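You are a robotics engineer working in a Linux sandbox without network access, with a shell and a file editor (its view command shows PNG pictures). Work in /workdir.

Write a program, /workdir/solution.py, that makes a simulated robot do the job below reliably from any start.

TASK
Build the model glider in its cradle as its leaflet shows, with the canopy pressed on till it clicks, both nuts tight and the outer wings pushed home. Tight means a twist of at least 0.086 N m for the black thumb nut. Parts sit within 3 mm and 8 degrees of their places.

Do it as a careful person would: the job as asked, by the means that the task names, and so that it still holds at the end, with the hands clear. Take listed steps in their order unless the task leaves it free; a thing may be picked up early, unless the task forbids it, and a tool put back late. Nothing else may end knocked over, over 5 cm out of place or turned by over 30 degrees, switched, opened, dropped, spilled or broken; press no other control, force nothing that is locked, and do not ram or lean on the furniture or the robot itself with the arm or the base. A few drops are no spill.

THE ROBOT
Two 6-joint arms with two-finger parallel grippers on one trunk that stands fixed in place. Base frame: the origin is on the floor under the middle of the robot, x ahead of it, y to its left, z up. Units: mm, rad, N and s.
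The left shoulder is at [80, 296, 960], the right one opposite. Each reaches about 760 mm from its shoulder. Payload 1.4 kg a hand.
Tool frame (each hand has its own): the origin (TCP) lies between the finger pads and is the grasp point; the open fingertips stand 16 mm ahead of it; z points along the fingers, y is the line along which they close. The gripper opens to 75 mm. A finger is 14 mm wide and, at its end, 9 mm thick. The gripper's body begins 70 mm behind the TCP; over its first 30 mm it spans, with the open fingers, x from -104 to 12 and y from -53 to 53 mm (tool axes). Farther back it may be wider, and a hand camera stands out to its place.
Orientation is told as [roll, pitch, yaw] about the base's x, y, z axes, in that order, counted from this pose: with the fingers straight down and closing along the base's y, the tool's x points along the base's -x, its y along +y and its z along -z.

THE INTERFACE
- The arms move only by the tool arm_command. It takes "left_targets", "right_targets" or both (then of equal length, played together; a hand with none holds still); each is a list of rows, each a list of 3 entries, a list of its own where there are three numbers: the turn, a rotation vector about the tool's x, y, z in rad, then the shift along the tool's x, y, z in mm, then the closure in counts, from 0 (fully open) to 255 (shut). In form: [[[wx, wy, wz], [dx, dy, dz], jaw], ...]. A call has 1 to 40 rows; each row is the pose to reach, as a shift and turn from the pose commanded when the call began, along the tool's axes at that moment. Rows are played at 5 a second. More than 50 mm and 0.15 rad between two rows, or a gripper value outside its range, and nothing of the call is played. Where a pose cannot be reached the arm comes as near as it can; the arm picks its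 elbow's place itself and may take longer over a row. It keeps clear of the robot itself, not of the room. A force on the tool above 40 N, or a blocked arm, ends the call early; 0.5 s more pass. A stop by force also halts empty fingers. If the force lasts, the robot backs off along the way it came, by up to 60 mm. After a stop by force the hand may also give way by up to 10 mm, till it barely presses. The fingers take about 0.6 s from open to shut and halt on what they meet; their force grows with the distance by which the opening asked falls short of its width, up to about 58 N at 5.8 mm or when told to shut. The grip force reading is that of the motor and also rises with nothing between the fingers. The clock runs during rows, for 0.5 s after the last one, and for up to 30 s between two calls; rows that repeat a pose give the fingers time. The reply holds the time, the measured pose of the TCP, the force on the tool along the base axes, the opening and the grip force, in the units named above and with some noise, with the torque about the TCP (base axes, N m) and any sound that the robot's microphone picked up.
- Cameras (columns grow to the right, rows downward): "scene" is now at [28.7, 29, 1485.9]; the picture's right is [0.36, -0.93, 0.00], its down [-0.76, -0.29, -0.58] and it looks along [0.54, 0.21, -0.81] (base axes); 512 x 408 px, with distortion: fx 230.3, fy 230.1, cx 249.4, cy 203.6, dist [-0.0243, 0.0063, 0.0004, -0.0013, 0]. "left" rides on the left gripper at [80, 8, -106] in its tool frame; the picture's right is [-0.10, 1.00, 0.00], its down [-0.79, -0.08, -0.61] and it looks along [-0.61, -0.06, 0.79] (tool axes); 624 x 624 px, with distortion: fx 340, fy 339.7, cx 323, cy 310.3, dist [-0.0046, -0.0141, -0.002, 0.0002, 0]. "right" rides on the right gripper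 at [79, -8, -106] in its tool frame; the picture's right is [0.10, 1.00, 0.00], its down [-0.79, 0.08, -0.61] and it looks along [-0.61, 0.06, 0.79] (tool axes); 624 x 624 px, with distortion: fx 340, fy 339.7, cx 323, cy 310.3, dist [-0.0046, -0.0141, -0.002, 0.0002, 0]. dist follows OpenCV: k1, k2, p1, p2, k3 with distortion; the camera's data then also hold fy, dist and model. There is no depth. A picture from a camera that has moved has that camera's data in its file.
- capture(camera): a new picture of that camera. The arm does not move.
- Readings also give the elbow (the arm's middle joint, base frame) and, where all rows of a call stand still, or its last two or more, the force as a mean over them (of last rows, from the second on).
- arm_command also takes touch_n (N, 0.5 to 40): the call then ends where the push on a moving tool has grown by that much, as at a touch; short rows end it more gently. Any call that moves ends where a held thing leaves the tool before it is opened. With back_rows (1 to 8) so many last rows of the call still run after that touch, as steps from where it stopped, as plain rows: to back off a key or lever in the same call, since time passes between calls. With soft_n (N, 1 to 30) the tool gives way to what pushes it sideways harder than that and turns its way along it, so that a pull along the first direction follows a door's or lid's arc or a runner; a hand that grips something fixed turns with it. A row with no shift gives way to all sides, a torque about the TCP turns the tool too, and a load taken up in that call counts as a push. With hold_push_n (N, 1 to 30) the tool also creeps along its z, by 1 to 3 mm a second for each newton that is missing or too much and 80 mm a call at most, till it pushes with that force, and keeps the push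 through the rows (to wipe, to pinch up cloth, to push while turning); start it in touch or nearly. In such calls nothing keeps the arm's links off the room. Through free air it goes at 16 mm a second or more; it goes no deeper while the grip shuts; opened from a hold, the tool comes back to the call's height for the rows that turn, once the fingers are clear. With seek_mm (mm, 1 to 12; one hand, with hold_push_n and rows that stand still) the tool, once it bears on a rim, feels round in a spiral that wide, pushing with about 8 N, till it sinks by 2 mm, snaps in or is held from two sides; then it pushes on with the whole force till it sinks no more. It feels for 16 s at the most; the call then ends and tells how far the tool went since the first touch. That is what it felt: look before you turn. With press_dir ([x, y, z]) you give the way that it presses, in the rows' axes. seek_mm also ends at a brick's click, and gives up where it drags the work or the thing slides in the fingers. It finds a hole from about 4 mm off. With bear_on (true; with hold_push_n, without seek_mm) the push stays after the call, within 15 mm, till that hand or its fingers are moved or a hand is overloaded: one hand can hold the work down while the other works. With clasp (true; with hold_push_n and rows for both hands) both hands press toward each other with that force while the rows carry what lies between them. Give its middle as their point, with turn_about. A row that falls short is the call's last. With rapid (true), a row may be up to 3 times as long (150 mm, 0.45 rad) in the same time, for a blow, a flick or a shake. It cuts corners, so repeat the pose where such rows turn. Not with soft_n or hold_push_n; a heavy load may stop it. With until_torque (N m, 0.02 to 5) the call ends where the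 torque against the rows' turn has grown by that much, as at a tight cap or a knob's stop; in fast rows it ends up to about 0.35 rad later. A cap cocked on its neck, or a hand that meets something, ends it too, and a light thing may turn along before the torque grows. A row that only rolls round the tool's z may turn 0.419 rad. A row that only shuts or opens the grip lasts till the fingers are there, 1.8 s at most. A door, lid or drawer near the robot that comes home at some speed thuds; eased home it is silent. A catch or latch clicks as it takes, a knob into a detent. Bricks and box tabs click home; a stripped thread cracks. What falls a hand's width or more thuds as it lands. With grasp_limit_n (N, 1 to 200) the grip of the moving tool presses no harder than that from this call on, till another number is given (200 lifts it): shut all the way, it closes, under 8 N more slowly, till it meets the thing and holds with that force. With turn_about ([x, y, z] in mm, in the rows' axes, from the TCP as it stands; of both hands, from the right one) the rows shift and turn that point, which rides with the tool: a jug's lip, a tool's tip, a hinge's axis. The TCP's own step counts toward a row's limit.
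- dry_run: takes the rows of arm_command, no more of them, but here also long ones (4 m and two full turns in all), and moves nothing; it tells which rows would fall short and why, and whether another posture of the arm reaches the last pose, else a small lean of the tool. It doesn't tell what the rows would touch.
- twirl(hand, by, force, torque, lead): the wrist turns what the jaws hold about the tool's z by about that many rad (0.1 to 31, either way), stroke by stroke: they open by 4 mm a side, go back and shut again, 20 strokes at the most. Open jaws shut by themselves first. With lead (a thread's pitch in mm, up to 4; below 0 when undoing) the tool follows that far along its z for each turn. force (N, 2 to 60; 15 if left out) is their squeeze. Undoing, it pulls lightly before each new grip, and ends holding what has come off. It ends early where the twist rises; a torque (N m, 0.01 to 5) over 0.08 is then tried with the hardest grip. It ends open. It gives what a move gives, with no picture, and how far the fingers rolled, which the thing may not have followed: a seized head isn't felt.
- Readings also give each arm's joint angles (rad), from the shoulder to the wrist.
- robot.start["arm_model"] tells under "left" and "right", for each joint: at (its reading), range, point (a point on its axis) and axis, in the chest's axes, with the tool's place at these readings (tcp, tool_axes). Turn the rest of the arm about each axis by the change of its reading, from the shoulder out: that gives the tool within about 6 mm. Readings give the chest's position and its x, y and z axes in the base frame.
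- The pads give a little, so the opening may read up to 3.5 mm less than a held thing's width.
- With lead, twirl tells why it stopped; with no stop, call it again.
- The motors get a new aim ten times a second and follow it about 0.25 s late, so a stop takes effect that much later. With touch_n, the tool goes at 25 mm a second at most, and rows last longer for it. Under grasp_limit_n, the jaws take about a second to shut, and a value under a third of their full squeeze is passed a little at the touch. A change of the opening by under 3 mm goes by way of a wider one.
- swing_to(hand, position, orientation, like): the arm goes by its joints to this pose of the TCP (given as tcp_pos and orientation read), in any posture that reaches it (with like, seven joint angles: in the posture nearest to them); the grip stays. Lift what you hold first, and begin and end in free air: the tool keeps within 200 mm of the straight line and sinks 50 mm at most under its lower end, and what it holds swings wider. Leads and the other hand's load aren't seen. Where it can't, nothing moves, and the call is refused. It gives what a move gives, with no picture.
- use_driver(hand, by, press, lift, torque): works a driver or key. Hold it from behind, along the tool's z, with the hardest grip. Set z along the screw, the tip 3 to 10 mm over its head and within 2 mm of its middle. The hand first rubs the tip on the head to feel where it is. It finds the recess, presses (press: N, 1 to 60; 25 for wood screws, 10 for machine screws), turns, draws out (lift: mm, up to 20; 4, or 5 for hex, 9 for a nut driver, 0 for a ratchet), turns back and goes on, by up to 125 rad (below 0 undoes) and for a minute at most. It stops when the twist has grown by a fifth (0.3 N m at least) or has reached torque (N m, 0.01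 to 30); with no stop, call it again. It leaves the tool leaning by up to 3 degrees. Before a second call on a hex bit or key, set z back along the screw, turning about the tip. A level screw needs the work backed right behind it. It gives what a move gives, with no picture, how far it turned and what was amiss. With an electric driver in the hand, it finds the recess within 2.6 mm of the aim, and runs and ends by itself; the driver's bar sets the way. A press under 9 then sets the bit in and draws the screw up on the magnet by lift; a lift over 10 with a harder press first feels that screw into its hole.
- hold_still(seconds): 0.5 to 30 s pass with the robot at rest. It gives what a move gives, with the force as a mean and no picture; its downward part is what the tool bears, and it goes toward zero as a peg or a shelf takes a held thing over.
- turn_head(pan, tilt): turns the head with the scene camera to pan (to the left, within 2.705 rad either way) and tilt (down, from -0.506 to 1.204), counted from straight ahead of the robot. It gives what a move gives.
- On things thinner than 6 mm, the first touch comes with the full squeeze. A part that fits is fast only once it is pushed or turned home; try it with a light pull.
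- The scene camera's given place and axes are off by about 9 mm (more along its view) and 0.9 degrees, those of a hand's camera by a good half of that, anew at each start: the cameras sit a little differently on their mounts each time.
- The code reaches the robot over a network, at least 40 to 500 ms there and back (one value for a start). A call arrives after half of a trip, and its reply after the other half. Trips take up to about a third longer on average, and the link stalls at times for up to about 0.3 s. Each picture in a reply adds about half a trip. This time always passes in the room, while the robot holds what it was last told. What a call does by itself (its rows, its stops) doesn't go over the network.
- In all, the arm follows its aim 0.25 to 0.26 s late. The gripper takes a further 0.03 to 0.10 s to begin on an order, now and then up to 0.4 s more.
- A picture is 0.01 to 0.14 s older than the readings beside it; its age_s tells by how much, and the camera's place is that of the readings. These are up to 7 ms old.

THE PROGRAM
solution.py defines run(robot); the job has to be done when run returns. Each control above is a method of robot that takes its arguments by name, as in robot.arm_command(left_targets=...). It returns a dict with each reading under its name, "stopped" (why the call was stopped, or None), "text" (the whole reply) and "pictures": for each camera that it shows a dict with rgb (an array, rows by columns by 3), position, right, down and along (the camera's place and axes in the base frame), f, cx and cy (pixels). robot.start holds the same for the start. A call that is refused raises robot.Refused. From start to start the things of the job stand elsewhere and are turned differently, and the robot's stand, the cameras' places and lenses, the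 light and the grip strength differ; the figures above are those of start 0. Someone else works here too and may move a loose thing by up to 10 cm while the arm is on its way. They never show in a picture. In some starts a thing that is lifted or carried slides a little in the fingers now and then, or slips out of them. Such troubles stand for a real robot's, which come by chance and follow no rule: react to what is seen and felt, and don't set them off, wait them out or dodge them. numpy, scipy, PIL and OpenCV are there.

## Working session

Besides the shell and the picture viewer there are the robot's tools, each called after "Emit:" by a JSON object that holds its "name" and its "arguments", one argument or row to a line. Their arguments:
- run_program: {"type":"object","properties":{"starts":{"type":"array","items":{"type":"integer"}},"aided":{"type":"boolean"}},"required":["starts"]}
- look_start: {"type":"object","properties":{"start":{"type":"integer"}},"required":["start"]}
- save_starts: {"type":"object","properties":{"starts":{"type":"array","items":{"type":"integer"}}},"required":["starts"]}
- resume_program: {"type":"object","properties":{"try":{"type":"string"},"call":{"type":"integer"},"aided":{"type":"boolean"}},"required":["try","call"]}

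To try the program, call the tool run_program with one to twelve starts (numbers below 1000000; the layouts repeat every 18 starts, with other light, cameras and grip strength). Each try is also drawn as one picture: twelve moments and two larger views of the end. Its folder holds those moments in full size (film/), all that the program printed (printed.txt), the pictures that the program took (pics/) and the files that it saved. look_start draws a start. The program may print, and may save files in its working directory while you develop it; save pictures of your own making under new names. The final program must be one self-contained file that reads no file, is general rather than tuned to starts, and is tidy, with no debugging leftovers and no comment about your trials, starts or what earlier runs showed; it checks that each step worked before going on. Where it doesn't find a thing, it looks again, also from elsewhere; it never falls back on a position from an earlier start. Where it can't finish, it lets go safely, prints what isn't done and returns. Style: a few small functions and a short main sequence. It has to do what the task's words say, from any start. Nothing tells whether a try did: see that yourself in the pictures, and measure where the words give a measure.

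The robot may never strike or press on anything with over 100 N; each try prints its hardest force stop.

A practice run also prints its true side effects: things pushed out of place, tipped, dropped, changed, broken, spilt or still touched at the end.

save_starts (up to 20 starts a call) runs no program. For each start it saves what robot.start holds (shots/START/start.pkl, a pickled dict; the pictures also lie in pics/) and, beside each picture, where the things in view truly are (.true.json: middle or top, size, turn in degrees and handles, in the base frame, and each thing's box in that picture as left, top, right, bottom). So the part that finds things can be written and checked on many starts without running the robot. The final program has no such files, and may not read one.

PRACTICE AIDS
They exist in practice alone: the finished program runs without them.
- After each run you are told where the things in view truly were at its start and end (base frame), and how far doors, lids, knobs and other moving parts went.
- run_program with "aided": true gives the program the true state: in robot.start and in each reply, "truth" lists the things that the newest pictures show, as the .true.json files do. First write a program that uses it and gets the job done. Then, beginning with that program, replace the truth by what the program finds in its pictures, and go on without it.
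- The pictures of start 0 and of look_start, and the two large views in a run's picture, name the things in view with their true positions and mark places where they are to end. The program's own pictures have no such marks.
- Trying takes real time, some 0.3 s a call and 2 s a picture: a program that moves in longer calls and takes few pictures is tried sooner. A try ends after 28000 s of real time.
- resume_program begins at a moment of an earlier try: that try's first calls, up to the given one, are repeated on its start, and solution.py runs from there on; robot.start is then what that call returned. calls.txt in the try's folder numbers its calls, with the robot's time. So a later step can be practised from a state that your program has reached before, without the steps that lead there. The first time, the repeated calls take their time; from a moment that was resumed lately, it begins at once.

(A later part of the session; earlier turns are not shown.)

```bash
cd /workdir; head -c 29000 src/60_skills.py
```

```text
# ---------------------------------------------------------------- checking by sight

def refit(bench, thing, picture, sigma, least, pivot=None):
    """Fits the thing to the picture, if that bears out at least this share of its outline. Returns the share, or else 0."""
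    before = thing.pose
    support = fit([picture], thing, sigma, bench.things, pivot) * getattr(thing, 'dullness', 1)
    show(bench, thing, [picture], before, support)  #dev
    if support < least:
        thing.put(before, thing.parent)
    return support * (support >= least)


def fit_loose(bench, part, picture, shift, turn):
    """Notes just where a loose part lies, with its holder, if the picture shows it about where it was."""
    part.place, slant = part.lying, 0.3 if part.rest is part.upright else 2
    holders = [part.holder] if part.on_holder else []
    for holder in holders:
        holder.put(holder.pose, part)
    pivot = pose(part.middle, rz(heading(part.pose @ inv(part.rest))))
    found = refit(bench, part, picture, spread((shift, shift, 1.5), (slant, slant, turn)), 0.45, pivot)
    for holder in holders:
        holder.put(part.lying @ holder.place, None)
    return found


def check_loose(bench, arm, part, shift, turn):
    """Notes just where a loose part lies, as this arm sees it. False if the arm had to go elsewhere to see it."""
    here = arm.joints
    for elsewhere in bench.look_around(arm, part.middle, bench.obstacles(part), 2):
        if fit_loose(bench, part, arm.picture, *((4, 4) if elsewhere else (shift, turn))):
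            if elsewhere:
                bench.travel(arm, here)
            return not elsewhere
        if bench.spot(arm.picture, part, SURE):
            raise Trouble(f'the {part.name} lies elsewhere')
    part.forget()
    raise Trouble(f'the {part.name} is not where it was')


def pin_down(bench, part):
    """Notes, from several sides, at what height and slant a part lies that has fallen."""
    arm, nominal, views = bench.nearest_arm(part.middle), part.lying, 0
    for _ in bench.look_around(arm, part.middle, bench.obstacles(part), 4):
        along_sight = pose(part.middle, turn_onto(part.middle - part.seen_from, UP))
        if norm(arm.picture.eye - part.seen_from) > 50 and refit(bench, part, arm.picture, spread((2.5, 2.5, 9), 5), 0.5, along_sight):
            part.seen_from, views = arm.picture.eye, views + 1
        if views == 2:
            break
    if not views or not bench.is_apart(part.middle, bench.obstacles(part)):
        part.forget(missed=True)
        raise Trouble(f'what looked like the {part.name} is not')
    if norm((part.pose[2] - nominal[2]) * (40, 40, 40, 1)) > 3.5:
        part.rest = part.pose
    say('PINNED', part.name, views, fmt(part.middle), fmt(part.pose[2, :3], 2), 'nominal' * bool(norm(part.rest[2] - nominal[2]) < 0.01), loud=True)  #dev


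def chain(body):
    """The body and all that it sits on, from the bottom up."""
    return chain(body.parent) + [body] if body else []


def check_bedded(bench, fuselage, picture, support):
    """Makes sure that the fuselage, which the picture bears out just so far, has not been levered up out of the cradle."""
    nose, finds = pose((-75, 0, 0)), [(support + 0.15, fuselage.place)]
    for pitch in (0, -0.05, -0.1, -0.16):
        fuselage.place = fuselage.anchor @ nose @ pose(turn=ry(pitch)) @ inv(nose)
        finds.append((refit(bench, fuselage, picture, spread((3, 1.5, 2), (4, 3.5, 0.7)), 0.6, fuselage.pose @ pose((-30, 0, 0))), fuselage.place))
    fuselage.place = max(finds, key=lambda find: find[0])[1]
    offset = to_step(inv(fuselage.anchor) @ fuselage.place)
    if offset[2] > 2.5 or abs(offset[4]) > 0.035:
        fuselage.put(fuselage.pose, None)
        fuselage.rest = fuselage.anchor = fuselage.place
        raise Trouble('the fuselage has risen from the cradle')
    fuselage.place = finds[0][1]


def check_body(bench, body, picture, near):
    """Notes just where the body stands, and what it sits on, as this arm sees them around a point. False if it does not show."""
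    base, *parts = chain(body)
    for thing in (base, *parts):
        thing.place = thing.anchor
    seen = refit(bench, base, picture, spread(1.8, 0.3), 0.3, pose(near))
    if seen < 0.55:
        seen = refit(bench, base, picture, spread((5, 5, 3), (0.3, 0.3, 0.8)), max(seen + 0.15, 0.45), pose(near)) or seen
    for part in parts:
        roll = 2.5 if part is not body and body.name == 'wing centre' else 0.6
        seen = refit(bench, part, picture, spread((0.5, 0.5, 0.3), (roll, 0.15, 50 / part.shape.radius)), 0.35, part.pose)
        if part.name == 'fuselage' and seen < 0.7 and bench.parts['wing centre'].parent is None:
            check_bedded(bench, part, picture, seen)
    return seen > 0


def check_heading(bench, plate, picture):
    """Notes how far a plate is turned within the play of its stud and pin."""
    for _ in range(2):
        check_body(bench, plate.body, picture, plate.middle)
        refit(bench, plate, picture, spread(0.5, (0.3, 0.3, 1.5)), 0.45)
        plate.place = plate.anchor = plate.seat @ pose(turn=rz(heading(plate.place)))
    say('HEADING', plate.name, '%.1f' % np.degrees(heading(plate.place)), loud=True)  #dev


def check_held(bench, arm, picture, steady=False):
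    """Notes just how the part sits in the fingers, where it may have slid or swung. False if the picture should show it there and does not."""
    part, closing = arm.load, arm.pose[:3, 1]
    level = unit(np.cross(closing, UP))
    pivot = pose(apply(arm.pose, (0, 0, 10)), np.c_[level, closing, np.cross(level, closing)])
    part.place, start = part.anchor, arm.pose @ part.anchor
    support, likely = refit(bench, part, picture, spread((1.1, 0.5, 1.1), (1.2, 1.5, 1)), 0.33, pivot), part.place
    swings = (0, 0.25, -0.25, 0.5, -0.5, 0.8, -0.8) if part.shape.radius > 40 else (0,)
    wide = spread((2 + part.shape.radius / 30, 0.7, 4), (part.roll, 8 if part.shape.radius > 30 else 1.5, 2))
    for sink, swing in product((0, 10, 20), swings) if not support else [(0, 0)] * (support < 0.7 and not steady):
        part.put(pivot @ pose(turn=ry(swing)) @ inv(pivot) @ raised(start, -sink), arm)
        better = refit(bench, part, picture, wide, max(support + 0.18, 0.55), pivot)
        if better:
            support, likely, part.anchor = better, part.place, part.place
    part.place = likely
    hidden = picture.shows(apply(part.pose, part.shape.skin), bench.obstacles(part)).mean() < 0.15
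    picture.cover([part])
    return support > 0 or hidden


def top_colour(bench, part, picture):
    """How much of the colour of the part's top the picture shows there. An empty hole can have a part's outline, but not that."""
    shape = part.shape
    top = np.flatnonzero((shape.skin_normal[:, 2] > 0.5) & (shape.distance(shape.skin) > -0.2))
    top = top[picture.shows(apply(part.pose, shape.skin[top]), bench.obstacles(part))]
    return len(top) and picture.suits(shape.skin_colour[top], picture.project(apply(part.pose, shape.skin[top]))[:, None]).mean()


def check_seat(bench, part):
    """Looks, if need be from several sides, whether the part sits at its seat. If not, notes where it is."""
    def shows(sigma, least, pivot=None):
        return refit(bench, part, arm.picture, sigma, least, pivot) and (part.name != 'weight' or top_colour(bench, part, arm.picture) > 0.48)

    arm, before = bench.nearest_arm(part.middle), part.place
    seat = min(raised(part.seat, -THREAD * ('nut' in part.name)) @ part.turns, key=lambda seat: separation(seat, before))
    for _ in bench.look_around(arm, part.middle, [], 3):
        part.place = seat
        check_body(bench, part.body, arm.picture, part.middle)
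        seen = shows(spread(0.6 + 2.5 * abs(part.way), 1.5), 0.45, part.pose)
        offset = to_step(inv(seat) @ part.place)
        say('SEATED?', part.name, '%.2f' % seen, fmt(offset * (1, 1, 1, 57, 57, 57)), loud=True)  #dev
        if seen and norm(offset[:3]) < 2.2 and norm(offset[3:]) < 0.07 and (part.way[2] or abs(offset[5]) < 0.025):
            part.place = part.anchor = seat @ pose(turn=rz(offset[5]))
            return
    part.place = before
    if not shows(spread(5, 6), 0.55):
        part.forget()
    elif not (part.hole is not None and norm((part.place @ part.hole - seat @ part.hole)[:2, 3]) < 3):
        part.put(part.pose, None)
        part.rest = part.pose
    raise Trouble(f'the {part.name} is not at its seat')


# ---------------------------------------------------------------- taking and placing

def lift(arm):
    """Raises the hand straight up, or, at the end of its reach, from the shoulder."""
    start, way = arm.pose, -DOWNWARD if arm.load else backward(arm.pose)
    try:
        for height in (8, 30):
            arm.line_to(pose(height * way) @ start, 6)
            note('lift', arm, pose(height * way) @ start)  #dev
    except OutOfReach:
        arm.follow([arm.joints - (0, 0.06, 0, 0, 0, 0)])


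def draw_out(bench, arm):
    """Lifts the held part. If it sticks in its socket, or lies under the glider, it is first drawn out from there."""
    part, glider = arm.load, [other for other in bench.parts.values() if other.rides_on(bench.cradle)]
    if part.engaged:
        arm.play([arm.joints])
        if not part.way[2]:
            arm.line_to(pose(part.entry[2]) @ arm.pose, 6)
    elif not part.on_holder:
        outward = bench.cradle.pose[:3, 1] * np.sign(apply(inv(bench.cradle.pose), part.middle)[1])
        for _ in range(5):
            if gaps([(part.shape, raised(part.pose, height)) for height in range(10, 80, 10)], glider, 3)[1:].min(initial=3) > 1:
                break
            say('SKIP', 'OUTWARD', part.name, loud=True)  #dev
            arm.line_to(pose(15 * outward + (0, 0, 1.5)) @ arm.pose, 6)
    lift(arm)


def take_off(bench, arm):
    """Raises the empty hand until the fingers have room to open, and opens them."""
    for _ in range(3):
        lift(arm)
        if min(gaps(hand_at(arm, arm.pose, width), bench.obstacles(), 4).min() for width in (35, 55, 75)) > 3:
            break
    arm.open_to(75)


def straddle(bench, part, arm, grip):
    """Brings the open fingers, by sight, round the part where it lies. They open as wide as there is room."""
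    back = backward(part.lying @ grip.tool)
    bench.travel(arm, arm.solve(pose(50 * back) @ part.lying @ grip.tool))
    in_view = check_loose(bench, arm, part, 4, 4)
    widths = np.minimum(grip.width + np.array([0, 8, 18]), 75 - ROOM)
    costs = np.array([hindrance(arm, part, grip._replace(width=width), part.lying, LIFT, bench.obstacles(part)) for width in widths])
    if costs[0] == np.inf:
        raise Trouble(f'there is no room to take the {part.name} that way')
    part.grips = [other._replace(cost=other.cost + 0.8 * (separation(other.tool, grip.tool) < 12)) for other in part.grips]
    width = widths[costs < costs[0] + 0.4].max() + ROOM
    arm.open_to(width + 4)
    arm.poise(pose(18 * back) @ part.pose @ grip.tool, -back, 1.5, 2)
    if in_view and not check_loose(bench, arm, part, 1.5, 1.5):
        arm.poise(pose(18 * back) @ part.pose @ grip.tool, -back, 1.5, 2)
    arm.open_to(width)
    arm.poise(part.pose @ grip.tool, -back, 0.7, 4)


def grasp(bench, part, arm, grip):
    """Shuts the fingers on the part where it lies."""
    straddle(bench, part, arm, grip)
    arm.open_to(grip.width - part.squeeze)
    arm.pinching = grip.width < THIN
    note('shut %.1f' % grip.width, arm, part.pose @ grip.tool)  #dev
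    if not (arm.holds and -5 < arm.width - grip.width < 2):
        part.forget(missed=not arm.holds)
        raise Trouble(f'the fingers missed the {part.name}')
    if not part.engaged:
        part.origin, part.last_seen = Site(part.lying, part.rest), [part.middle]
    off_centre = apply(inv(arm.pose), (part.pose @ grip.tool)[:3, 3])[1]
    part.put(pose(-off_centre * arm.pose[:3, 1]) @ part.pose, arm)
    arm.load, part.anchor, part.grasped = part, part.place, part.place


def take(bench, part, arm, grip):
    grasp(bench, part, arm, grip)
    draw_out(bench, arm)
    if not check_held(bench, arm, arm.look()):
        raise Trouble(f'the {part.name} does not sit in the fingers as it should')


def outlook(bench, arm, tool, body, near):
    """The joints, for the tool somewhere above that pose, from which the camera sees the most of the body around a point."""
    points = np.vstack([apply(thing.pose, thing.shape.points[thing.shape.colour != '']) for thing in chain(body)])
    weights, picture, views = np.exp(-0.5 * (norm(points - near, axis=1) / 40) ** 2), copy(arm.picture), []
    for shift in product((0, -35, 35, -70, 70), (0, -35, 35, -70, 70), (25, 55, 85)):
        picture.camera = pose(shift) @ tool @ arm.mount
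        views.append((norm(shift) / 300 - np.average(picture.shows(points), weights=weights), shift))
    for _, shift in sorted(views):
        joints = arm.solve(pose(shift) @ tool)
        if leeway(joints) > 0.04 and bench.clearance(arm, joints) > 10:
            say('outlook', shift, '%.2f' % _)  #dev
            return joints
    return arm.solve(raised(tool, 25))


def bring(bench, arm, socket):
    """Brings the held part, by sight, to just before its socket."""
    part, near = arm.load, socket.pose[:3, 3]
    bench.travel(arm, outlook(bench, arm, socket.tool(arm, socket.depth + 12), socket.body, near))
    if not check_held(bench, arm, arm.look()) or part.slid and not can_bring(bench, arm, socket.pose, LIFT):
        raise Trouble(f'the {part.name} has slid in the fingers')
    if not check_body(bench, socket.body, arm.picture, near):
        raise Trouble(f'the {socket.body.name} does not show in its place')
    above = [arm.solve(socket.tool(arm, socket.depth + 12, (0, 0, height))) for height in (25, 15, 5)]
    bench.travel(arm, max(above, key=lambda joints: min(leeway(joints), 0.03)))
    arm.line_to(socket.tool(arm, socket.depth + 12))


def unload(arm, body):
    """Leaves the held part to the body, or to the table, and takes the strain off the arm."""
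    arm.load.put(arm.load.pose, body)
    arm.load = None
    arm.play([arm.joints])


def let_go(bench, arm, body):
    if arm.load:
        unload(arm, body)
    arm.open_to(arm.width + 3 + ROOM)
    note('open', arm)  #dev
    take_off(bench, arm)


def balance(bench, arm):
    """Opens the fingers by steps, so that the tall part settles between them, until it stands without leaning on one."""
    part, width = arm.load, arm.width
    held_at, site = apply(inv(part.place), (0, 0, 11)), part.lying
    unload(arm, None)
    for _ in range(5):
        arm.open_to(width + 4.5)
        arm.open_to(width + 12)
        part.place = site
        refit(bench, part, arm.look(), spread(1.5, (4, 1, 3)), 0.4, site)
        aside = apply(inv(arm.pose) @ part.pose, held_at)[1]
        say('BALANCE %.1f' % aside, loud=True)  #dev
        if abs(aside) < 4:
            return
        arm.line_to(arm.pose @ pose((0, -1.5 * np.sign(aside), 0)))


def is_off_tongue(bench, arm, socket):
    """Whether the held wing runs over or under its tongue. That rolls the fuselage a little."""
    fuselage = socket.body.body
    before = fuselage.place
    refit(bench, fuselage, arm.picture, spread(0.4, (2.5, 0.15, 0.5)), 0.2, fuselage.pose)
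    height = (inv(socket.pose) @ arm.load.pose)[2, 3]
    fuselage.place = before
    return abs(height) > 2.8


def watch(bench, arm, socket, footing, steady):
    """Looks at the held part and at its socket, whose base stands about at this footing.
    Returns how far the part has yet to go in, how it is off to the side, and whether it is as good as in line."""
    base = chain(socket.body)[0]
    base.place = footing
    seen = check_held(bench, arm, arm.look(), steady)
    refit(bench, base, arm.picture, spread(0.9, 0.05), 0.5, socket.pose)
    offset = (arm.load.pose - socket.pose)[:3, 3]
    left, aside = -offset @ socket.inward, offset - socket.inward * (offset @ socket.inward)
    turned = norm(to_step(inv(socket.pose) @ arm.load.pose)[3:])
    astray = not socket.way[2] and 1 < left < socket.depth - 4 and is_off_tongue(bench, arm, socket)
    return left, aside, seen and left > -7 and turned < 0.3 and norm(aside) < 8 and not astray


def insert(bench, arm, socket, farther):
    """Feeds the held part into its socket, at first so much farther from the camera than that seems to be, and pushes it home.
    Where it sticks, it is stirred in ever wider rings about the place where it last sank. False if it does not go in."""
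    sideways = unit(np.cross(socket.inward, socket.pose[:3, 3] - arm.picture.eye))
    axes, footing = np.array([0.85 * sideways, 1.2 * np.cross(sideways, socket.inward)]), chain(socket.body)[0].place
    target, centre = farther * unit(axes[1]), socket.tool(arm, socket.depth + 7)
    arm.stir(centre, axes)
    trim, least, stalls, drift, home = pose((centre - arm.pose)[:3, 3] * (0.85, 0.85, 0.55)), np.inf, 0, 0, False
    note('trim', arm, centre)  #dev
    while stalls < 8:
        left, aside, in_line = watch(bench, arm, socket, footing, least < socket.depth - 1.5)
        depth = socket.depth - max(norm(aside) - 1.5, 0)  # what is far off to the side is hardly in the socket yet
        if left < min(least - 2, socket.depth + 1.5 if stalls else depth - 1.5):
            target = aside
        least, stalls = (left, 0) if left < least - 1.2 else (least, stalls + 1)
        say('PECK', arm.load.name, fmt(aside), 'st', stalls, 'left %.1f' % left, '' if in_line else 'ASTRAY', loud=True)  #dev
        if arm.clicked or not in_line:
            break
        home = left < (min(2.5 + 0.5 * stalls, 4.5, depth / 2) if socket.push else 0.4 * socket.depth)
        inside, short = home or left < socket.depth - 4, left > socket.depth + 2
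        if home and (stalls > 1 or not socket.push):
            break
        drift = np.clip(drift * (stalls > 0) + 0.7 * (target - aside) * (left < socket.depth + 1.5), -5, 5)
        push = np.interp(stalls, (0, 1), (4.5, socket.push)) if home else 4.5 if inside else 3.5 + (0.7 if short else 0.2) * stalls
        centre = socket.tool(arm, left - push, aside if inside else target + drift)
        arm.stir(trim @ centre, axes * (1.2 + 0.55 * stalls * (not home)))
        note('stir', arm, centre)  #dev
    return home or arm.clicked


def put_in(bench, arm, socket):
    """Puts the held part into the socket."""
    arm.clicked = False
    for farther in (0, 3, -3):
        bring(bench, arm, socket)
        if insert(bench, arm, socket, farther):
            return
        draw_out(bench, arm)
    raise Trouble(f'the {arm.load.name} does not go in')


def stand_in_slot(bench, arm, site):
    """Puts the held fin into that slot of its holder."""
    fin = arm.load
    slot = min((pose(), pose(SPARE_SLOT)), key=lambda slot: separation(fin.holder.pose @ slot, site.pose))
    fin.holder.anchor = fin.holder.place
    put_in(bench, arm, Socket(fin.holder, slot, fin.depth, DOWNWARD, 0))
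    let_go(bench, arm, None)
    fin.place = fin.holder.pose @ slot
    fin.holder.place = fin.lying @ inv(slot)


def lower(bench, arm, site):
    """Lowers the held part until it touches down at the site. If it has swung too far for that, the touch turns it back."""
    part = arm.load
    as_held = not part.slid or can_bring(bench, arm, site.pose, LIFT)
    tool = site.pose @ inv(part.place if as_held else part.grasped)
    droop = np.subtract(*(apply(where, part.shape.corners)[:, 2].min() for where in (site.pose, tool @ part.place)))
    bench.travel(arm, arm.solve(raised(tool, 35 + max(droop, 0))))
    check_held(bench, arm, arm.look())
    part.place = part.place if as_held else part.grasped
    with suppress(Blocked):
        arm.poise(raised(site.pose @ inv(part.place), 3), DOWNWARD, 0.8)
        arm.line_to(raised(site.pose @ inv(part.place), -1))


def set_down(bench, arm, site):
    """Sets the held part down, on the table or on its holder."""
    part = arm.load
    part.rest = site.rest
    if part.name == 'fin' and part.on_holder:
        stand_in_slot(bench, arm, site)
    else:
        lower(bench, arm, site)
        if part.name == 'pod' and part.rest is part.upright:
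            balance(bench, arm)
        let_go(bench, arm, None)
    check_loose(bench, arm, part, 2, 2)


def nudge(bench, part, arm, grip, goal):
    """Slides a holder a little way, by the part that stands in it."""
    shift, in_holder = (goal - part.pose)[:3, 3] * (1, 1, 0), inv(part.lying) @ part.holder.pose
    grasp(bench, part, arm, grip)
    for tool in [pose(share * shift) @ arm.pose for share in np.linspace(0, 1, 5)[1:]]:
        arm.line_to(tool)
    let_go(bench, arm, None)
    part.holder.place = part.lying @ in_holder
    check_loose(bench, arm, part, 2, 3)


def poke(bench, plate, poses):
    """Pushes the tailplane through these poses, with the shut fingers on its leading edge."""
    arm, tools = plan_poke(bench, plate, poses)
    bench.travel(arm, arm.solve(raised(tools[0], 50)))
    arm.open_to(0)
    arm.poise(tools[0], DOWNWARD, 1.5, 2)
    arm.glide(tools[1:])
    note('poked', arm, tools[-1])  #dev
    arm.line_to(pose(-8 * poses[-1][:3, 0]) @ tools[-1])
    take_off(bench, arm)
    return arm


def wrench(bench, plate, plan):
    """Turns the tailplane on its rails, with one finger at its leading edge and one at its trailing edge."""
    _, arm, grip, end = plan
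    say('WRENCH', arm.name, '%.1f' % _, fmt(to_step(grip.tool @ pose(turn=DOWN)) * (1, 1, 1, 57, 57, 57), 0), fmt(to_step(inv(plate.pose) @ end), 2), loud=True)  #dev
    straddle(bench, plate, arm, grip)
    start, step = plate.pose, to_step(inv(plate.pose) @ end)
    tools = [pose(turn=rz(angle)) @ grip.tool for angle in np.sign(step[5]) * np.arange(0, 1, 0.04)]
    slack = sum(gaps(hand_at(arm, start @ tool, 75), [plate], 1)[1] > 0 for tool in tools[:15])
    arm.glide([*(start @ tool for tool in tools[1:slack]), *(start @ from_step(share * step) @ tools[slack] for share in np.linspace(0, 1, 20))])
    note('wrenched %d' % slack, arm, end @ tools[slack])  #dev
    arm.glide([end @ tool for tool in tools[slack::-1]])
    lift(arm)


def turn_on_rails(bench, plate, goal):
    """Turns the tailplane, where it lies too far off to be grasped, until it is at the goal."""
    plate.origin, way = Site(plate.lying, plate.rest), np.sign(heading(inv(plate.lying) @ goal))
    for _ in range(5):
        if way * heading(inv(plate.lying) @ goal) < 0.1:
            return
        plan = plan_wrench(bench, plate, goal)
        if plan:
            wrench(bench, plate, plan)
            arm, plate.place = plan.arm, plan.goal
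        else:
            rail = pose((0, 20 * way, 0))
            poses = [plate.lying @ rail @ pose(turn=rz(way * angle)) @ inv(rail) for angle in np.linspace(0, 0.25, 15)]
            arm, plate.place = poke(bench, plate, poses), poses[-1]
        check_loose(bench, arm, plate, 5, 8)
        say('WRENCHED', fmt(to_step(inv(goal) @ plate.pose), 2), loud=True)  #dev


def check_askew(bench, plate):
    """Notes how the tailplane hangs on its stud, where it leans on the pin until it drops home."""
    arm, middle = bench.nearest_arm(plate.goal[:3, 3]), plate.goal[:3, 3]
    leans = [TAIL_HOLE @ pose((0, 0, 4), rz(angle) @ ry(-0.1) @ rx(-0.2 * np.tanh(angle / 0.4))) @ inv(TAIL_HOLE) for angle in np.arange(-1.4, 1.5, 0.2)]
    for _ in bench.look_around(arm, middle, [], 3):
        plate.forget()
        check_body(bench, plate.body, arm.picture, middle)
        finds = []
        for lean in (pose(), *leans):
            plate.put(plate.goal @ lean, plate.body)
            finds.append((fit([arm.picture], plate, spread((1, 1, 2), (5, 4, 7)), bench.things, plate.pose @ TAIL_HOLE), plate.place))
        plate.place = max(finds, key=lambda find: find[0])[1]
        if refit(bench, plate, arm.picture, spread(1, 2), 0.55):
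            say('TWIST', '%.2f' % max(find[0] for find in finds), fmt(to_step(inv(plate.seat) @ plate.place) * (1, 1, 1, 57, 57, 57), 0), loud=True)  #dev
            return
    plate.forget()
    raise Trouble(f'the {plate.name} is not on its stud')


def press(bench, plate, start, end):
    """Twists the tailplane between these angles, with the fingertips on top of it, so that it drops onto the pin."""
    _, arm, grip, _ = plan_press(bench, plate, start, end)
    say('PRESS', arm.name, fmt(to_step(grip.tool @ pose(turn=DOWN)) * (1, 1, 1, 57, 57, 57), 0), loud=True)  #dev
    bench.travel(arm, arm.solve(raised(plate.goal @ swivel(start) @ grip.tool, 45)))
    check_body(bench, plate.body, arm.look(), plate.middle)
    arm.open_to(grip.width + ROOM)
    arm.poise(raised(plate.goal @ swivel(start) @ grip.tool, PIN + 4), DOWNWARD, 1.5, 2)
    for angle in np.linspace(start, end, 5):
        arm.stir(raised(plate.goal @ swivel(angle) @ grip.tool, -1.5), np.eye(3)[:2] * 2.2, 2 * DOWNWARD)
        note('twist %.2f' % angle, arm)  #dev
    arm.play([arm.joints])
    take_off(bench, arm)


def twist_home(bench, plate):
    """Brings the tailplane round its stud and down over its pin."""
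    for _ in range(6):
        check_askew(bench, plate)
        if separation(plate.place, plate.seat, 30) < 2.8:
            return
        start = heading(plate.place)
        end = np.copysign(0.12, -start)
        if abs(start) > 0.22:
            poke(bench, plate, [plate.goal @ swivel(angle) for angle in np.linspace(start, end, 38)])
        else:
            press(bench, plate, start, end)


def swing(arm, arc, end):
    """Turns the open hand round a nut, to that pose of the arc."""
    start, step = np.argmin([separation(tool, arm.pose) for tool in arc]), max(1, len(arc) // 8)
    arm.glide([*(raised(arc[k], 4.5) for k in range(start, end, step if end > start else -step)), raised(arc[end], 1.5), arc[end]], 110)
    for _ in range(2):
        if separation(arm.pose, arc[end], 30) > 2:
            arm.line_to(arc[end])
    if separation(arm.pose, arc[end], 30) > 6:
        raise Trouble(f'the {arm.name} hand has caught on something')


def hangs_cocked(bench, nut, picture):
    """Whether the nut hangs aslant on the tip of its stud. The fingers set it straight as they shut on it."""
    for turn in HEADINGS:
        nut.place = nut.seat @ pose((0, 0, 1), rz(turn) @ ry(0.4))
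        if refit(bench, nut, picture, spread(1.5, 6), 0.55, nut.pose):
            nut.place = nut.seat
            return True
    return False


def reach_for(bench, nut, arm, stroke):
    """Brings the open fingers round the nut on its stud. Returns how far it has yet to go down."""
    easiest = stroke[leeway(arm.solve_roughly(raised(nut.goal @ stroke, 40))).argmax()]
    bench.travel(arm, arm.solve(raised(nut.goal @ easiest, 35)))
    check_body(bench, nut.body, arm.look(), nut.goal[:3, 3])
    if not refit(bench, nut, arm.picture, spread((0.7, 0.7, 4), 1), 0.35) and not hangs_cocked(bench, nut, arm.picture):
        nut.forget()
        raise Trouble(f'the {nut.name} is not on its stud')
    arm.open_to(28)
    arm.poise(raised(nut.goal @ easiest, 2 - THREAD), DOWNWARD, 1, 2)
    return np.clip(nut.place[2, 3] - nut.seat[2, 3] + THREAD, 0, THREAD)


def turn_nut(nut, arm, arc, sink=0, **options):
    """Takes the nut at the arc's start and turns it toward the arc's end. Returns the turns, and False if a twist ended them."""
    swing(arm, arc, 0)
    arm.open_to(0)
    note('shut', arm, arc[0])  #dev
    if not 14 < arm.width < 19:
        raise Trouble(f'the fingers missed the {nut.name}')
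    before = arm.pose
    ran_on = arm.glide(raised(arc[[*range(1, len(arc)), -1]], -sink), **options)
    turns = heading(before @ inv(arm.pose)) / (2 * np.pi)
    note('turned %.2f %d' % (turns, not ran_on), arm, arc[-1])  #dev
    arm.open_to(27)
    return turns, ran_on


def leave_nut(bench, arm, arc):
    swing(arm, raised(arc, 1.5), leeway(arm.solve_roughly(raised(arc, 40))).argmax())
    let_go(bench, arm, None)


def tighten(bench, nut):
    """Turns the nut down its stud, stroke by stroke, until it has thrice withstood a good twist."""
    arm, stroke = plan_strokes(bench, nut)
    slack, total, stops = reach_for(bench, nut, arm, stroke), 0, 0
    say('stroke', arm.name, len(stroke), fmt(to_step(stroke[0])), 'slack %.1f' % slack, loud=True)  #dev
    while stops < 3:
        if total > slack + 4.5:
            raise Trouble(f'the {nut.name} does not come tight')
        arc = raised(nut.goal @ stroke, 0.5 * max(slack - total, 0) - THREAD)
        options = dict(stride=17, until_torque=0.25) if stops else dict(sink=2 * (slack - total > 3), until_torque=0.15)
        turns, ran_on = turn_nut(nut, arm, arc, **options)
        total, stops = total + turns, 0 if ran_on else 1 if turns > 0.1 else stops + 1
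    say('turned %.2f' % total, loud=True)  #dev
    leave_nut(bench, arm, arc)
    nut.place = raised(nut.seat, -THREAD)
    check_heading(bench, bench.parts[nut.clamps], arm.look())


def ease(bench, nut):
    """Undoes the nut by about half a turn."""
    arm, stroke = plan_strokes(bench, nut)
    reach_for(bench, nut, arm, strok
```

```bash
cd /workdir; tail -c +29001 src/60_skills.py; cat src/40_arm.py; grep -E "TROUBLE|SKIP|STOPPED|PINNED|STOPOVER|BALANCE|Traceback" runs/033_start18[23]/notes.txt | cut -c1-200
```

```text
e)
    arc = raised(nut.goal @ stroke[::-1], -THREAD)
    for _ in range(1 + 20 // len(arc)):
        turn_nut(nut, arm, arc, stride=17)
    leave_nut(bench, arm, arc)


def set_straight(bench, plate):
    """Turns the wing centre square, while it is loose on its stud and pin, by pushing on its leading edge with the open fingers."""
    _, arm, grip, _ = plan_squaring(bench, plate)
    bench.travel(arm, arm.solve(raised(plate.goal @ grip.tool, 45)))
    check_body(bench, plate.body, arm.look(), plate.middle)
    arm.open_to(grip.width + ROOM)
    tool = grip.tool
    for _ in range(4):
        arm.poise(plate.goal @ tool, DOWNWARD, 1.5, 2)
        arm.stir(plate.goal @ pose((10, 0, 0)) @ tool, 1.2 * np.eye(3)[1:])
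        note('squared', arm, plate.goal @ pose((7, 0, 0)) @ tool)  #dev
        arm.line_to(plate.goal @ tool)
        check_heading(bench, plate, arm.look())
        if abs(heading(plate.place)) < 0.008:
            break
        tool = pose(turn=rz(-0.6 * heading(plate.place))) @ tool
    take_off(bench, arm)
# ---------------------------------------------------------------- arms

DOWN = np.diag([-1.0, 1, -1])
LINKS, ELBOW_BEND, WRIST_TO_TCP = np.array([264, np.hypot(245, 60), 74]), np.arctan2(60, 245), np.array([44, 0, 166.35])
LOWEST, HIGHEST = np.array([-2.5, -1.5, 0.4, -1.536, -1.536, -2.059]), np.array([2.5, 2.059, 3.05, 1.536, 1.536, 2.059])
# What the readings miss: the shoulder's shift, the joints' offsets, their flex and play under load, and the tool's seat.
ERROR_SPREAD = np.r_[20, 20, 5, 0.05, 0.012, 0.012, 0.03, 0.03, 0.03, 0.002, 0.002, 0.005, 0.005, [0.002] * 4, spread(0.7, 0.4)]
FRICTION = np.array([3, 8, 6, 6, 4, 3]) / 1000  # by this much each moving joint trails its command
STIFFNESS = np.array([80, 80, 80, 10, 10, 10]) * 1000  # N mm per rad
USUAL_ERRORS = np.r_[np.zeros(9), 0.001, 0.001, 0.005, 0.002, [0.002] * 4, np.zeros(6)]


class Trouble(Exception):
    """A step has not gone as it should."""


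class OutOfReach(Trouble):
    """A move would take a joint past its limit, or has no clear way."""


class Blocked(Trouble):
    """A hand has met something before its goal."""


def link_ends(joints):
    """Radius and height of the elbow, of the forearm's end and of the wrist, from the shoulder."""
    slopes = np.cumsum(joints[1:4]) - (0, ELBOW_BEND, 0)
    return 20 + np.cumsum(LINKS * np.sin(slopes)), np.cumsum(LINKS * np.cos(slopes))


def forward(joints):
    radius, height = link_ends(joints)
    turn = rz(joints[0]) @ ry(joints[1:4].sum() - np.pi) @ rx(joints[4]) @ rz(joints[5]) @ DOWN
    return pose(rz(joints[0]) @ (radius[2], 0, height[2]) + turn @ WRIST_TO_TCP, turn)


def inverse(tool):
    """The joints for a pose of the tool, or for an array of poses. Out of reach, the elbow comes out beyond its limit."""
    turn = tool[..., :3, :3] @ DOWN
    x, y, z = np.moveaxis(tool[..., :3, 3] - tool[..., :3, :3] @ WRIST_TO_TCP, -1, 0)
    azimuth = np.arctan2(y, x)
    cos, sin = np.cos(azimuth)[..., None], np.sin(azimuth)[..., None]
    outward, sideways = cos * turn[..., 0, :] + sin * turn[..., 1, :], cos * turn[..., 1, :] - sin * turn[..., 0, :]
    slope = np.pi + np.arctan2(outward[..., 2], turn[..., 2, 2])
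    radius, height = np.hypot(x, y) - 20 - LINKS[2] * np.sin(slope), z - LINKS[2] * np.cos(slope)
    stretch = (radius ** 2 + height ** 2 - LINKS[0] ** 2 - LINKS[1] ** 2) / (2 * LINKS[0] * LINKS[1])
    bend = np.arccos(stretch.clip(-1, 1))
    shoulder = np.arctan2(radius, height) - np.arctan2(LINKS[1] * np.sin(bend), LINKS[0] + LINKS[1] * np.cos(bend))
    elbow, lean, roll = bend + ELBOW_BEND, -np.arcsin(sideways[..., 2].clip(-1, 1)), np.arctan2(sideways[..., 0], sideways[..., 1])
    return np.stack([azimuth, shoulder, elbow, slope - shoulder - elbow, lean, roll], -1)


def leeway(joints):
    return np.minimum(joints - LOWEST, HIGHEST - joints).min(-1)


def deflection(joints, errors):
    """How far the links stand from the joints' readings."""
    (elbow, forearm, wrist), slope = link_ends(joints)[0], joints[1:4].sum()
    hand = wrist + 66 * np.sin(slope) * np.cos(joints[4])
    load = 0.01 * np.array([1.2 * elbow + forearm + 1.2 * hand, forearm + 1.2 * hand - 2.2 * elbow,
                            1.2 * (hand - forearm), 55 * np.sin(joints[4]) * np.cos(slope)])
    return errors[3:9] + np.r_[0, errors[9:13] * load + errors[13:17] * np.tanh(load / 0.05), 0]


def separation(one, other, lever=100):
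    """The distance between two poses in mm, a turn counted at the end of a lever."""
    return norm(to_step(inv(one) @ other) * (1, 1, 1, lever, lever, lever))


def steps_between(start, end, stride):
    """Evenly spaced joints from start to end, near enough to each other for rows. A nearly straight elbow must move slowly."""
    steps = (to_step(inv(forward(a)) @ forward(b)) for a, b in pairwise(np.linspace(start, end, 5)))
    sweep = 4 * max(max(norm(step[:3]), 333 * norm(step[3:])) for step in steps)
    stretch = abs(end[2] - start[2]) * np.interp(min(start[2], end[2]), (0.6, 1.3), (1300, 0))
    return list(np.linspace(start, end, int(max(sweep, stretch) / stride) + 2)[1:])


class Arm(Thing):
    """An arm with its hand and camera. Its pose is that of the fingers, corrected for what the readings miss."""

    def __init__(self, robot, name, side):
        super().__init__(name, hand_shape())
        self.robot, self.side, self.shoulder = robot, side, pose((60, 300 * side, 960))
        self.errors, self.sightings, self.jaw, self.load, self.clicked = USUAL_ERRORS.copy(), [], 0, None, False
        self.fingers = {side: Thing('finger', finger_shape(side), parent=self) for side in (1, -1)}
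        self.take(robot.start)
        self.aim, self.picture, self.pinching = self.joints, None, False
        self.mount = self.rated_mount = inv(self.shoulder @ forward(self.joints)) @ camera_pose(robot.start['pictures'][name])

    @property
    def lag(self):
        """How far the joints trail their command, less what a nearly straight elbow makes of a small distance."""
        lag = self.aim - self.joints
        return lag - (lag[2] - np.clip(lag[2], -0.006, 0.006)) * np.array([0, -0.5, 1, -0.5, 0, 0])

    @property
    def holds(self):
        return self.pinching and self.jaw == 255 or self.width > max(75 * (1 - self.jaw / 255) + 1.2 * (self.jaw < 255), 0.45)

    def tool(self, joints, errors=None):
        errors = self.errors if errors is None else errors
        return pose(errors[:3]) @ self.shoulder @ forward(joints + deflection(joints, errors)) @ from_step(errors[17:])

    def solve_roughly(self, tools):
        return inverse(inv(pose(self.errors[:3]) @ self.shoulder) @ tools @ from_step(-self.errors[17:])) - self.errors[3:9]

    def solve(self, tool):
        """The joints' readings at which the fingers truly have this pose."""
        rough = self.solve_roughly(tool)
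        return rough + self.errors[3:9] - deflection(rough, self.errors)

    def take(self, reply):
        turn = Rotation.from_euler('xyz', reply[self.name + '_orientation']).as_matrix() @ DOWN
        self.read(pose(reply[self.name + '_tcp_pos'], turn))
        self.width = reply[self.name + '_width']
        for sound in re.findall('snap|click|pop', ' '.join(re.findall('heard:.*', reply['text']))):
            self.clicked = sound != 'pop'
        self.force, self.torque = np.array(reply[self.name + '_wrist_force']), np.array(reply[self.name + '_ft_torque'])  #dev
        for side, finger in self.fingers.items():
            finger.place = pose((0, side * self.width / 2, 0))
        return reply

    def order(self, control, **arguments):
        try:
            return self.take(control(**arguments))
        except self.robot.Refused as refusal:
            raise Trouble(f'the {self.name} arm refused a move: {refusal}') from refusal

    def read(self, reading):
        self.joints = inverse(inv(self.shoulder) @ reading)
        self.place = self.tool(self.joints)

    def look(self):
        shot = self.robot.capture(camera=self.name)['pictures'][self.name]
        self.read(camera_pose(shot) @ inv(self.rated_mount))
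        picture = Picture(shot, self.pose @ self.mount)
        picture.shot, picture.joints = shot, self.joints
        picture.cover([self, *self.fingers.values()])
        self.picture = picture
        return picture

    def find_fingers(self, shots):
        """Finds how the camera sits on the hand, from pictures of the open fingers."""
        pictures, finds = [Picture(shot, self.mount) for shot in shots], []
        for guess in [(0, 0, 0), *product((8, -8), repeat=3), *13 * np.eye(3), *-13 * np.eye(3)]:
            one = Thing('finger', self.fingers[1].shape, pose(guess) @ self.fingers[1].place)
            other = Thing('finger', self.fingers[-1].shape, inv(self.fingers[1].place) @ self.fingers[-1].place, one)
            for shift in (4, 1):
                support = fit(pictures, one, spread(shift, 0.4), [one, other], self.mount)
            finds.append((support, self.fingers[1].place @ inv(one.pose) @ self.mount))
        say('FINGERS', self.name, fmt(sorted(find[0] for find in finds)[::-3], 2), loud=True)  #dev
        self.mount = max(finds, key=lambda find: find[0])[1]

    def calibrate(self, landmark):
        """Finds the errors that best explain where the camera has seen a fixed landmark."""
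        def misses(scaled):
            errors = USUAL_ERRORS + scaled * ERROR_SPREAD
            seen = [to_step(inv(landmark) @ self.tool(joints, errors) @ self.mount @ sighting) for joints, sighting in self.sightings]
            return np.r_[(np.array(seen) / spread(0.5, 0.15)).ravel(), scaled]
        scaled = least_squares(misses, (self.errors - USUAL_ERRORS) / ERROR_SPREAD, max_nfev=8).x
        self.errors = USUAL_ERRORS + scaled * ERROR_SPREAD
        self.place = self.tool(self.joints)

    def play(self, path, stride=40, **options):
        """Commands the joints through the path, and keeps track of where the command ends. False if a twist ended it."""
        if leeway(np.array(path)).min() < min(leeway(self.aim), 0):
            raise OutOfReach(f'the {self.name} arm cannot reach that far')
        path = [joints for start, end in pairwise([self.aim, *path]) for joints in steps_between(start, end, stride)]
        for first in range(0, len(path), 40):
            part, origin = path[first:first + 40], inv(forward(self.aim))
            rows = [[step[3:].tolist(), step[:3].tolist(), self.jaw] for step in (to_step(origin @ forward(joints)) for joints in part)]
            reply = self.order(self.robot.arm_command, **{self.name + '_targets': rows}, rapid=stride > 45, **options)
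            short = 'as far as the arm can' in reply['text']
            self.aim = self.joints if short or reply['stopped'] else part[-1]
            if short:
                self.renew_aim()
            if 'torque grew' in (reply['stopped'] or ''):
                return False
            if 'left the tool' in (reply['stopped'] or ''):
                self.lose_load()
            if short or reply['stopped']:
                raise Trouble(f'the {self.name} arm was stopped: {reply["stopped"] or "out of reach"}')
        return True

    def lose_load(self):
        if self.load:
            self.load.forget()
        self.load = None

    def follow(self, corners):
        """Moves through these joints' readings, in free air."""
        lag = FRICTION * np.tanh(np.diff([self.joints, *corners], axis=0) / 0.015)
        self.play(np.clip(np.array(corners) + lag, LOWEST + 0.005, HIGHEST - 0.005))
        if abs(self.lag).max() > 0.06:
            say('DIVERGED', fmt((self.aim - self.joints) * 1000, 0), loud=True)  #dev
            self.renew_aim()

    def line_to(self, goal, stride=15):
        """Moves the fingers straight to the goal."""
        step = to_step(inv(self.pose) @ goal)
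        shares = np.linspace(0, 1, int(separation(self.pose, goal, 330) / stride) + 2)[1:]
        path = np.array([self.solve(self.pose @ from_step(share * step)) for share in shares])
        kept = np.exp(-abs(path - self.joints) / 0.015)
        self.play(path + kept * self.lag + (1 - kept) * FRICTION * np.sign(path - self.joints))

    def poise(self, goal, way, within, tries=5):
        """Comes up to the goal along the way. Each move ends a little off by chance, so it is made anew till the readings agree."""
        end = self.solve(goal)
        back = self.solve(pose(-7 * way) @ goal) - end
        aim = end - FRICTION * np.tanh(back / 0.005)
        for _ in range(tries):
            self.play([aim + back, aim + back / 2, aim], 15)
            miss = (self.pose - goal)[:3, 3]
            note('poise', self, goal)  #dev
            if miss @ way < -7:
                raise Blocked(f'something is in the way of the {self.name} hand')
            if norm(np.cross(miss, way)) < within and abs(miss @ way) < 2 * within:
                break
            aim += (end - self.joints) * min(0.7, 0.02 / abs(end - self.joints).max())

    def glide(self, tools, stride=40, force=(0, 0, 0), **options):
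        """Takes the fingers through these poses, bearing with the force on what is there. False if a twist ended it."""
        levers = np.array([(forward(self.joints + 1e-4 * step) - forward(self.joints))[:3, 3] for step in np.eye(6)]) / 1e-4
        path = [self.solve(tool) + levers @ force / STIFFNESS for tool in tools]
        path = [joints for joints in path[:-1] if leeway(joints) > 0.01] + path[-1:]
        return self.play(path + FRICTION * np.tanh(np.diff([self.joints, *path], axis=0) / 0.001), stride, **options)

    def stir(self, centre, axes, force=(0, 0, 0)):
        """Goes twice round an ellipse with these half-axes, and back to its centre."""
        count = np.arange(1, 22)
        shifts = np.minimum(1, np.minimum(count, 21 - count) / 3)[:, None] * np.c_[np.cos(0.6 * count), np.sin(0.6 * count)] @ axes
        self.glide([pose(shift) @ centre for shift in shifts], force=force)

    def open_to(self, width):
        self.jaw = int(np.clip(round(255 * (1 - width / 75)), 0, 255))
        self.play([self.aim])

    def renew_aim(self):
        """Sets the command outright, which rows only ever change by steps."""
        self.aim = self.joints + np.clip(self.lag, -0.015, 0.015)
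        tool = self.shoulder @ forward(self.aim)
        turn = Rotation.from_matrix(tool[:3, :3] @ DOWN).as_euler('xyz')
        self.order(self.robot.swing_to, hand=self.name, position=tool[:3, 3].tolist(), orientation=turn.tolist())
runs/033_start182/notes.txt:64 SKIP TIPPING !!
runs/033_start182/notes.txt:71 TROUBLE pod the pod lies elsewhere !!
runs/033_start182/notes.txt:71 STOPOVER pod left 1.9 [422.0 222.6 747.7 -1.2 -0.7 0.0] !!
runs/033_start182/notes.txt:96 STOPOVER pod left 2.4 [407.5 251.1 740.0 0.0 0.0 -0.8] !!
runs/033_start182/notes.txt:120 BALANCE 0.7 !!
runs/033_start182/notes.txt:125 SKIP STANDS !!
runs/033_start182/notes.txt:140 SKIP TIPPING !!
runs/033_start182/notes.txt:152 TROUBLE pod the pod is not where it was !!
runs/033_start182/notes.txt:196 PINNED pod 2 [414.3 252.1 746.4] [0.50 0.85 0.13]  !!
runs/033_start182/notes.txt:196 STOPOVER pod left 2.6 [407.5 245.9 740.0 0.0 0.0 0.8] !!
runs/033_start182/notes.txt:217 BALANCE 2.4 !!
runs/033_start182/notes.txt:222 SKIP STANDS !!
runs/033_start183/notes.txt:65 SKIP TIPPING !!
runs/033_start183/notes.txt:76 TROUBLE pod the pod is not where it was !!
runs/033_start183/notes.txt:154 TROUBLE pod the pod could not be found !!
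runs/033_start183/notes.txt:154 STOPPED the pod could not be found !!
```

```bash
cd /workdir; export OMP_NUM_THREADS=1; cat dev/tr.py; python3 dev/tr.py 033_183 60 80 pod | tail -12; python3 dev/tr.py 033_176 140 160 pod | tail -6;  python3 dev/tr.py 033_174 260 280 pod | tail -6; grep -n "def pod_shape" -A16 src/20_models.py
```

```text
"""tr.py RUN_START FROM TO name [step]: true centre/yaw/tilt of all things with that name, call by call (only changes)"""
import sys,pickle
D=pickle.load(open('/workdir/runs/'+sys.argv[1].replace('_','_start')+'/log.pkl','rb'));a,b=map(int,sys.argv[2:4]);last=None;out=[]
for e in D['log']:
    if a<=e['n']<=b:
        c=[t for t in e['rep'].get('truth') or [] if sys.argv[4] in t['name'] and ('holder' in sys.argv[4] or 'holder' not in t['name'])]
        s=' '.join('(%d,%d,%d y%d t%d)'%(*t['centre'],t['yaw'],t['tilt']) for t in c)
        if s and s!=last: out.append('%d%s'%(e['n'],s));last=s
print(' '.join(out))
60(463,328,769 y-110 t0) 61(463,328,769 y-110 t1) 62(459,328,774 y-110 t1) 63(462,328,799 y-110 t1) 65(461,328,800 y-110 t1) 66(464,339,785 y-104 t18) 67(482,324,756 y143 t67)
140(415,231,769 y0 t1) 141(413,231,775 y0 t0) 142(413,231,800 y0 t1) 144(417,228,801 y-135 t1) 145(425,236,784 y-130 t18) 146(433,214,756 y161 t67)
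260(515,74,773 y-135 t1) 261(517,72,798 y-135 t1) 263(519,69,802 y-135 t1) 264(525,76,782 y-130 t19) 265(535,63,756 y159 t67)
101:def pod_shape():
102-    axis, radius, rear, hub, prop, half, tab = ~48.75, ~9.15, ~12.06, ~19.08, ~22.10, ~4.46, ~8.59
103-    stations = ((3, 0.5, ~2.41), (~15.41, ~1.09, ~4.09), (~30.24, 0.8, ~2.17))
104-    blade = np.array([(prop + s * dx, y, s * dz) for y, dx, dz in stations for s in (1, -1)] + [(prop + 1, 13, 0), (prop - 1, 13, 0)])
105-    return Shape([('grey', lying(axis, (~-22.15, ~2.20), (~-17.07, ~7.13), (~-9.11, radius), (rear, radius))),
106-                  ('copper', lying(axis, (rear, 7.5), (hub, 7.5))), ('black', lying(axis, (hub, ~3.75), (~24.70, ~3.58), (~29.49, 0.5), count=10)),
107-                  ('black', blade + (0, 0, axis)), ('black', blade * (1, -1, -1) + (0, 0, axis)),
108-                  ('slate', box(~-10.57, ~10.49, -half, half, 12, axis - 7)), ('slate', box(-tab, tab, -2.5, 2.5, 0, 12))])
109-
110-
111-def fin_shape():
112-    top = ~55.86
113-    outline = ((~-12.14, 0), (~4.82, ~51.88), (~9.84, top), (~25.66, top), (~29.83, ~51.95), (~25.81, 0))
114-    return Shape([('blue', mirrored([(x, 3, z) for x, z in outline])), ('wood', box(-9.5, 9.5, -2.5, 2.5, -11, 0))])
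115-
116-
117-def canopy_shape():
```

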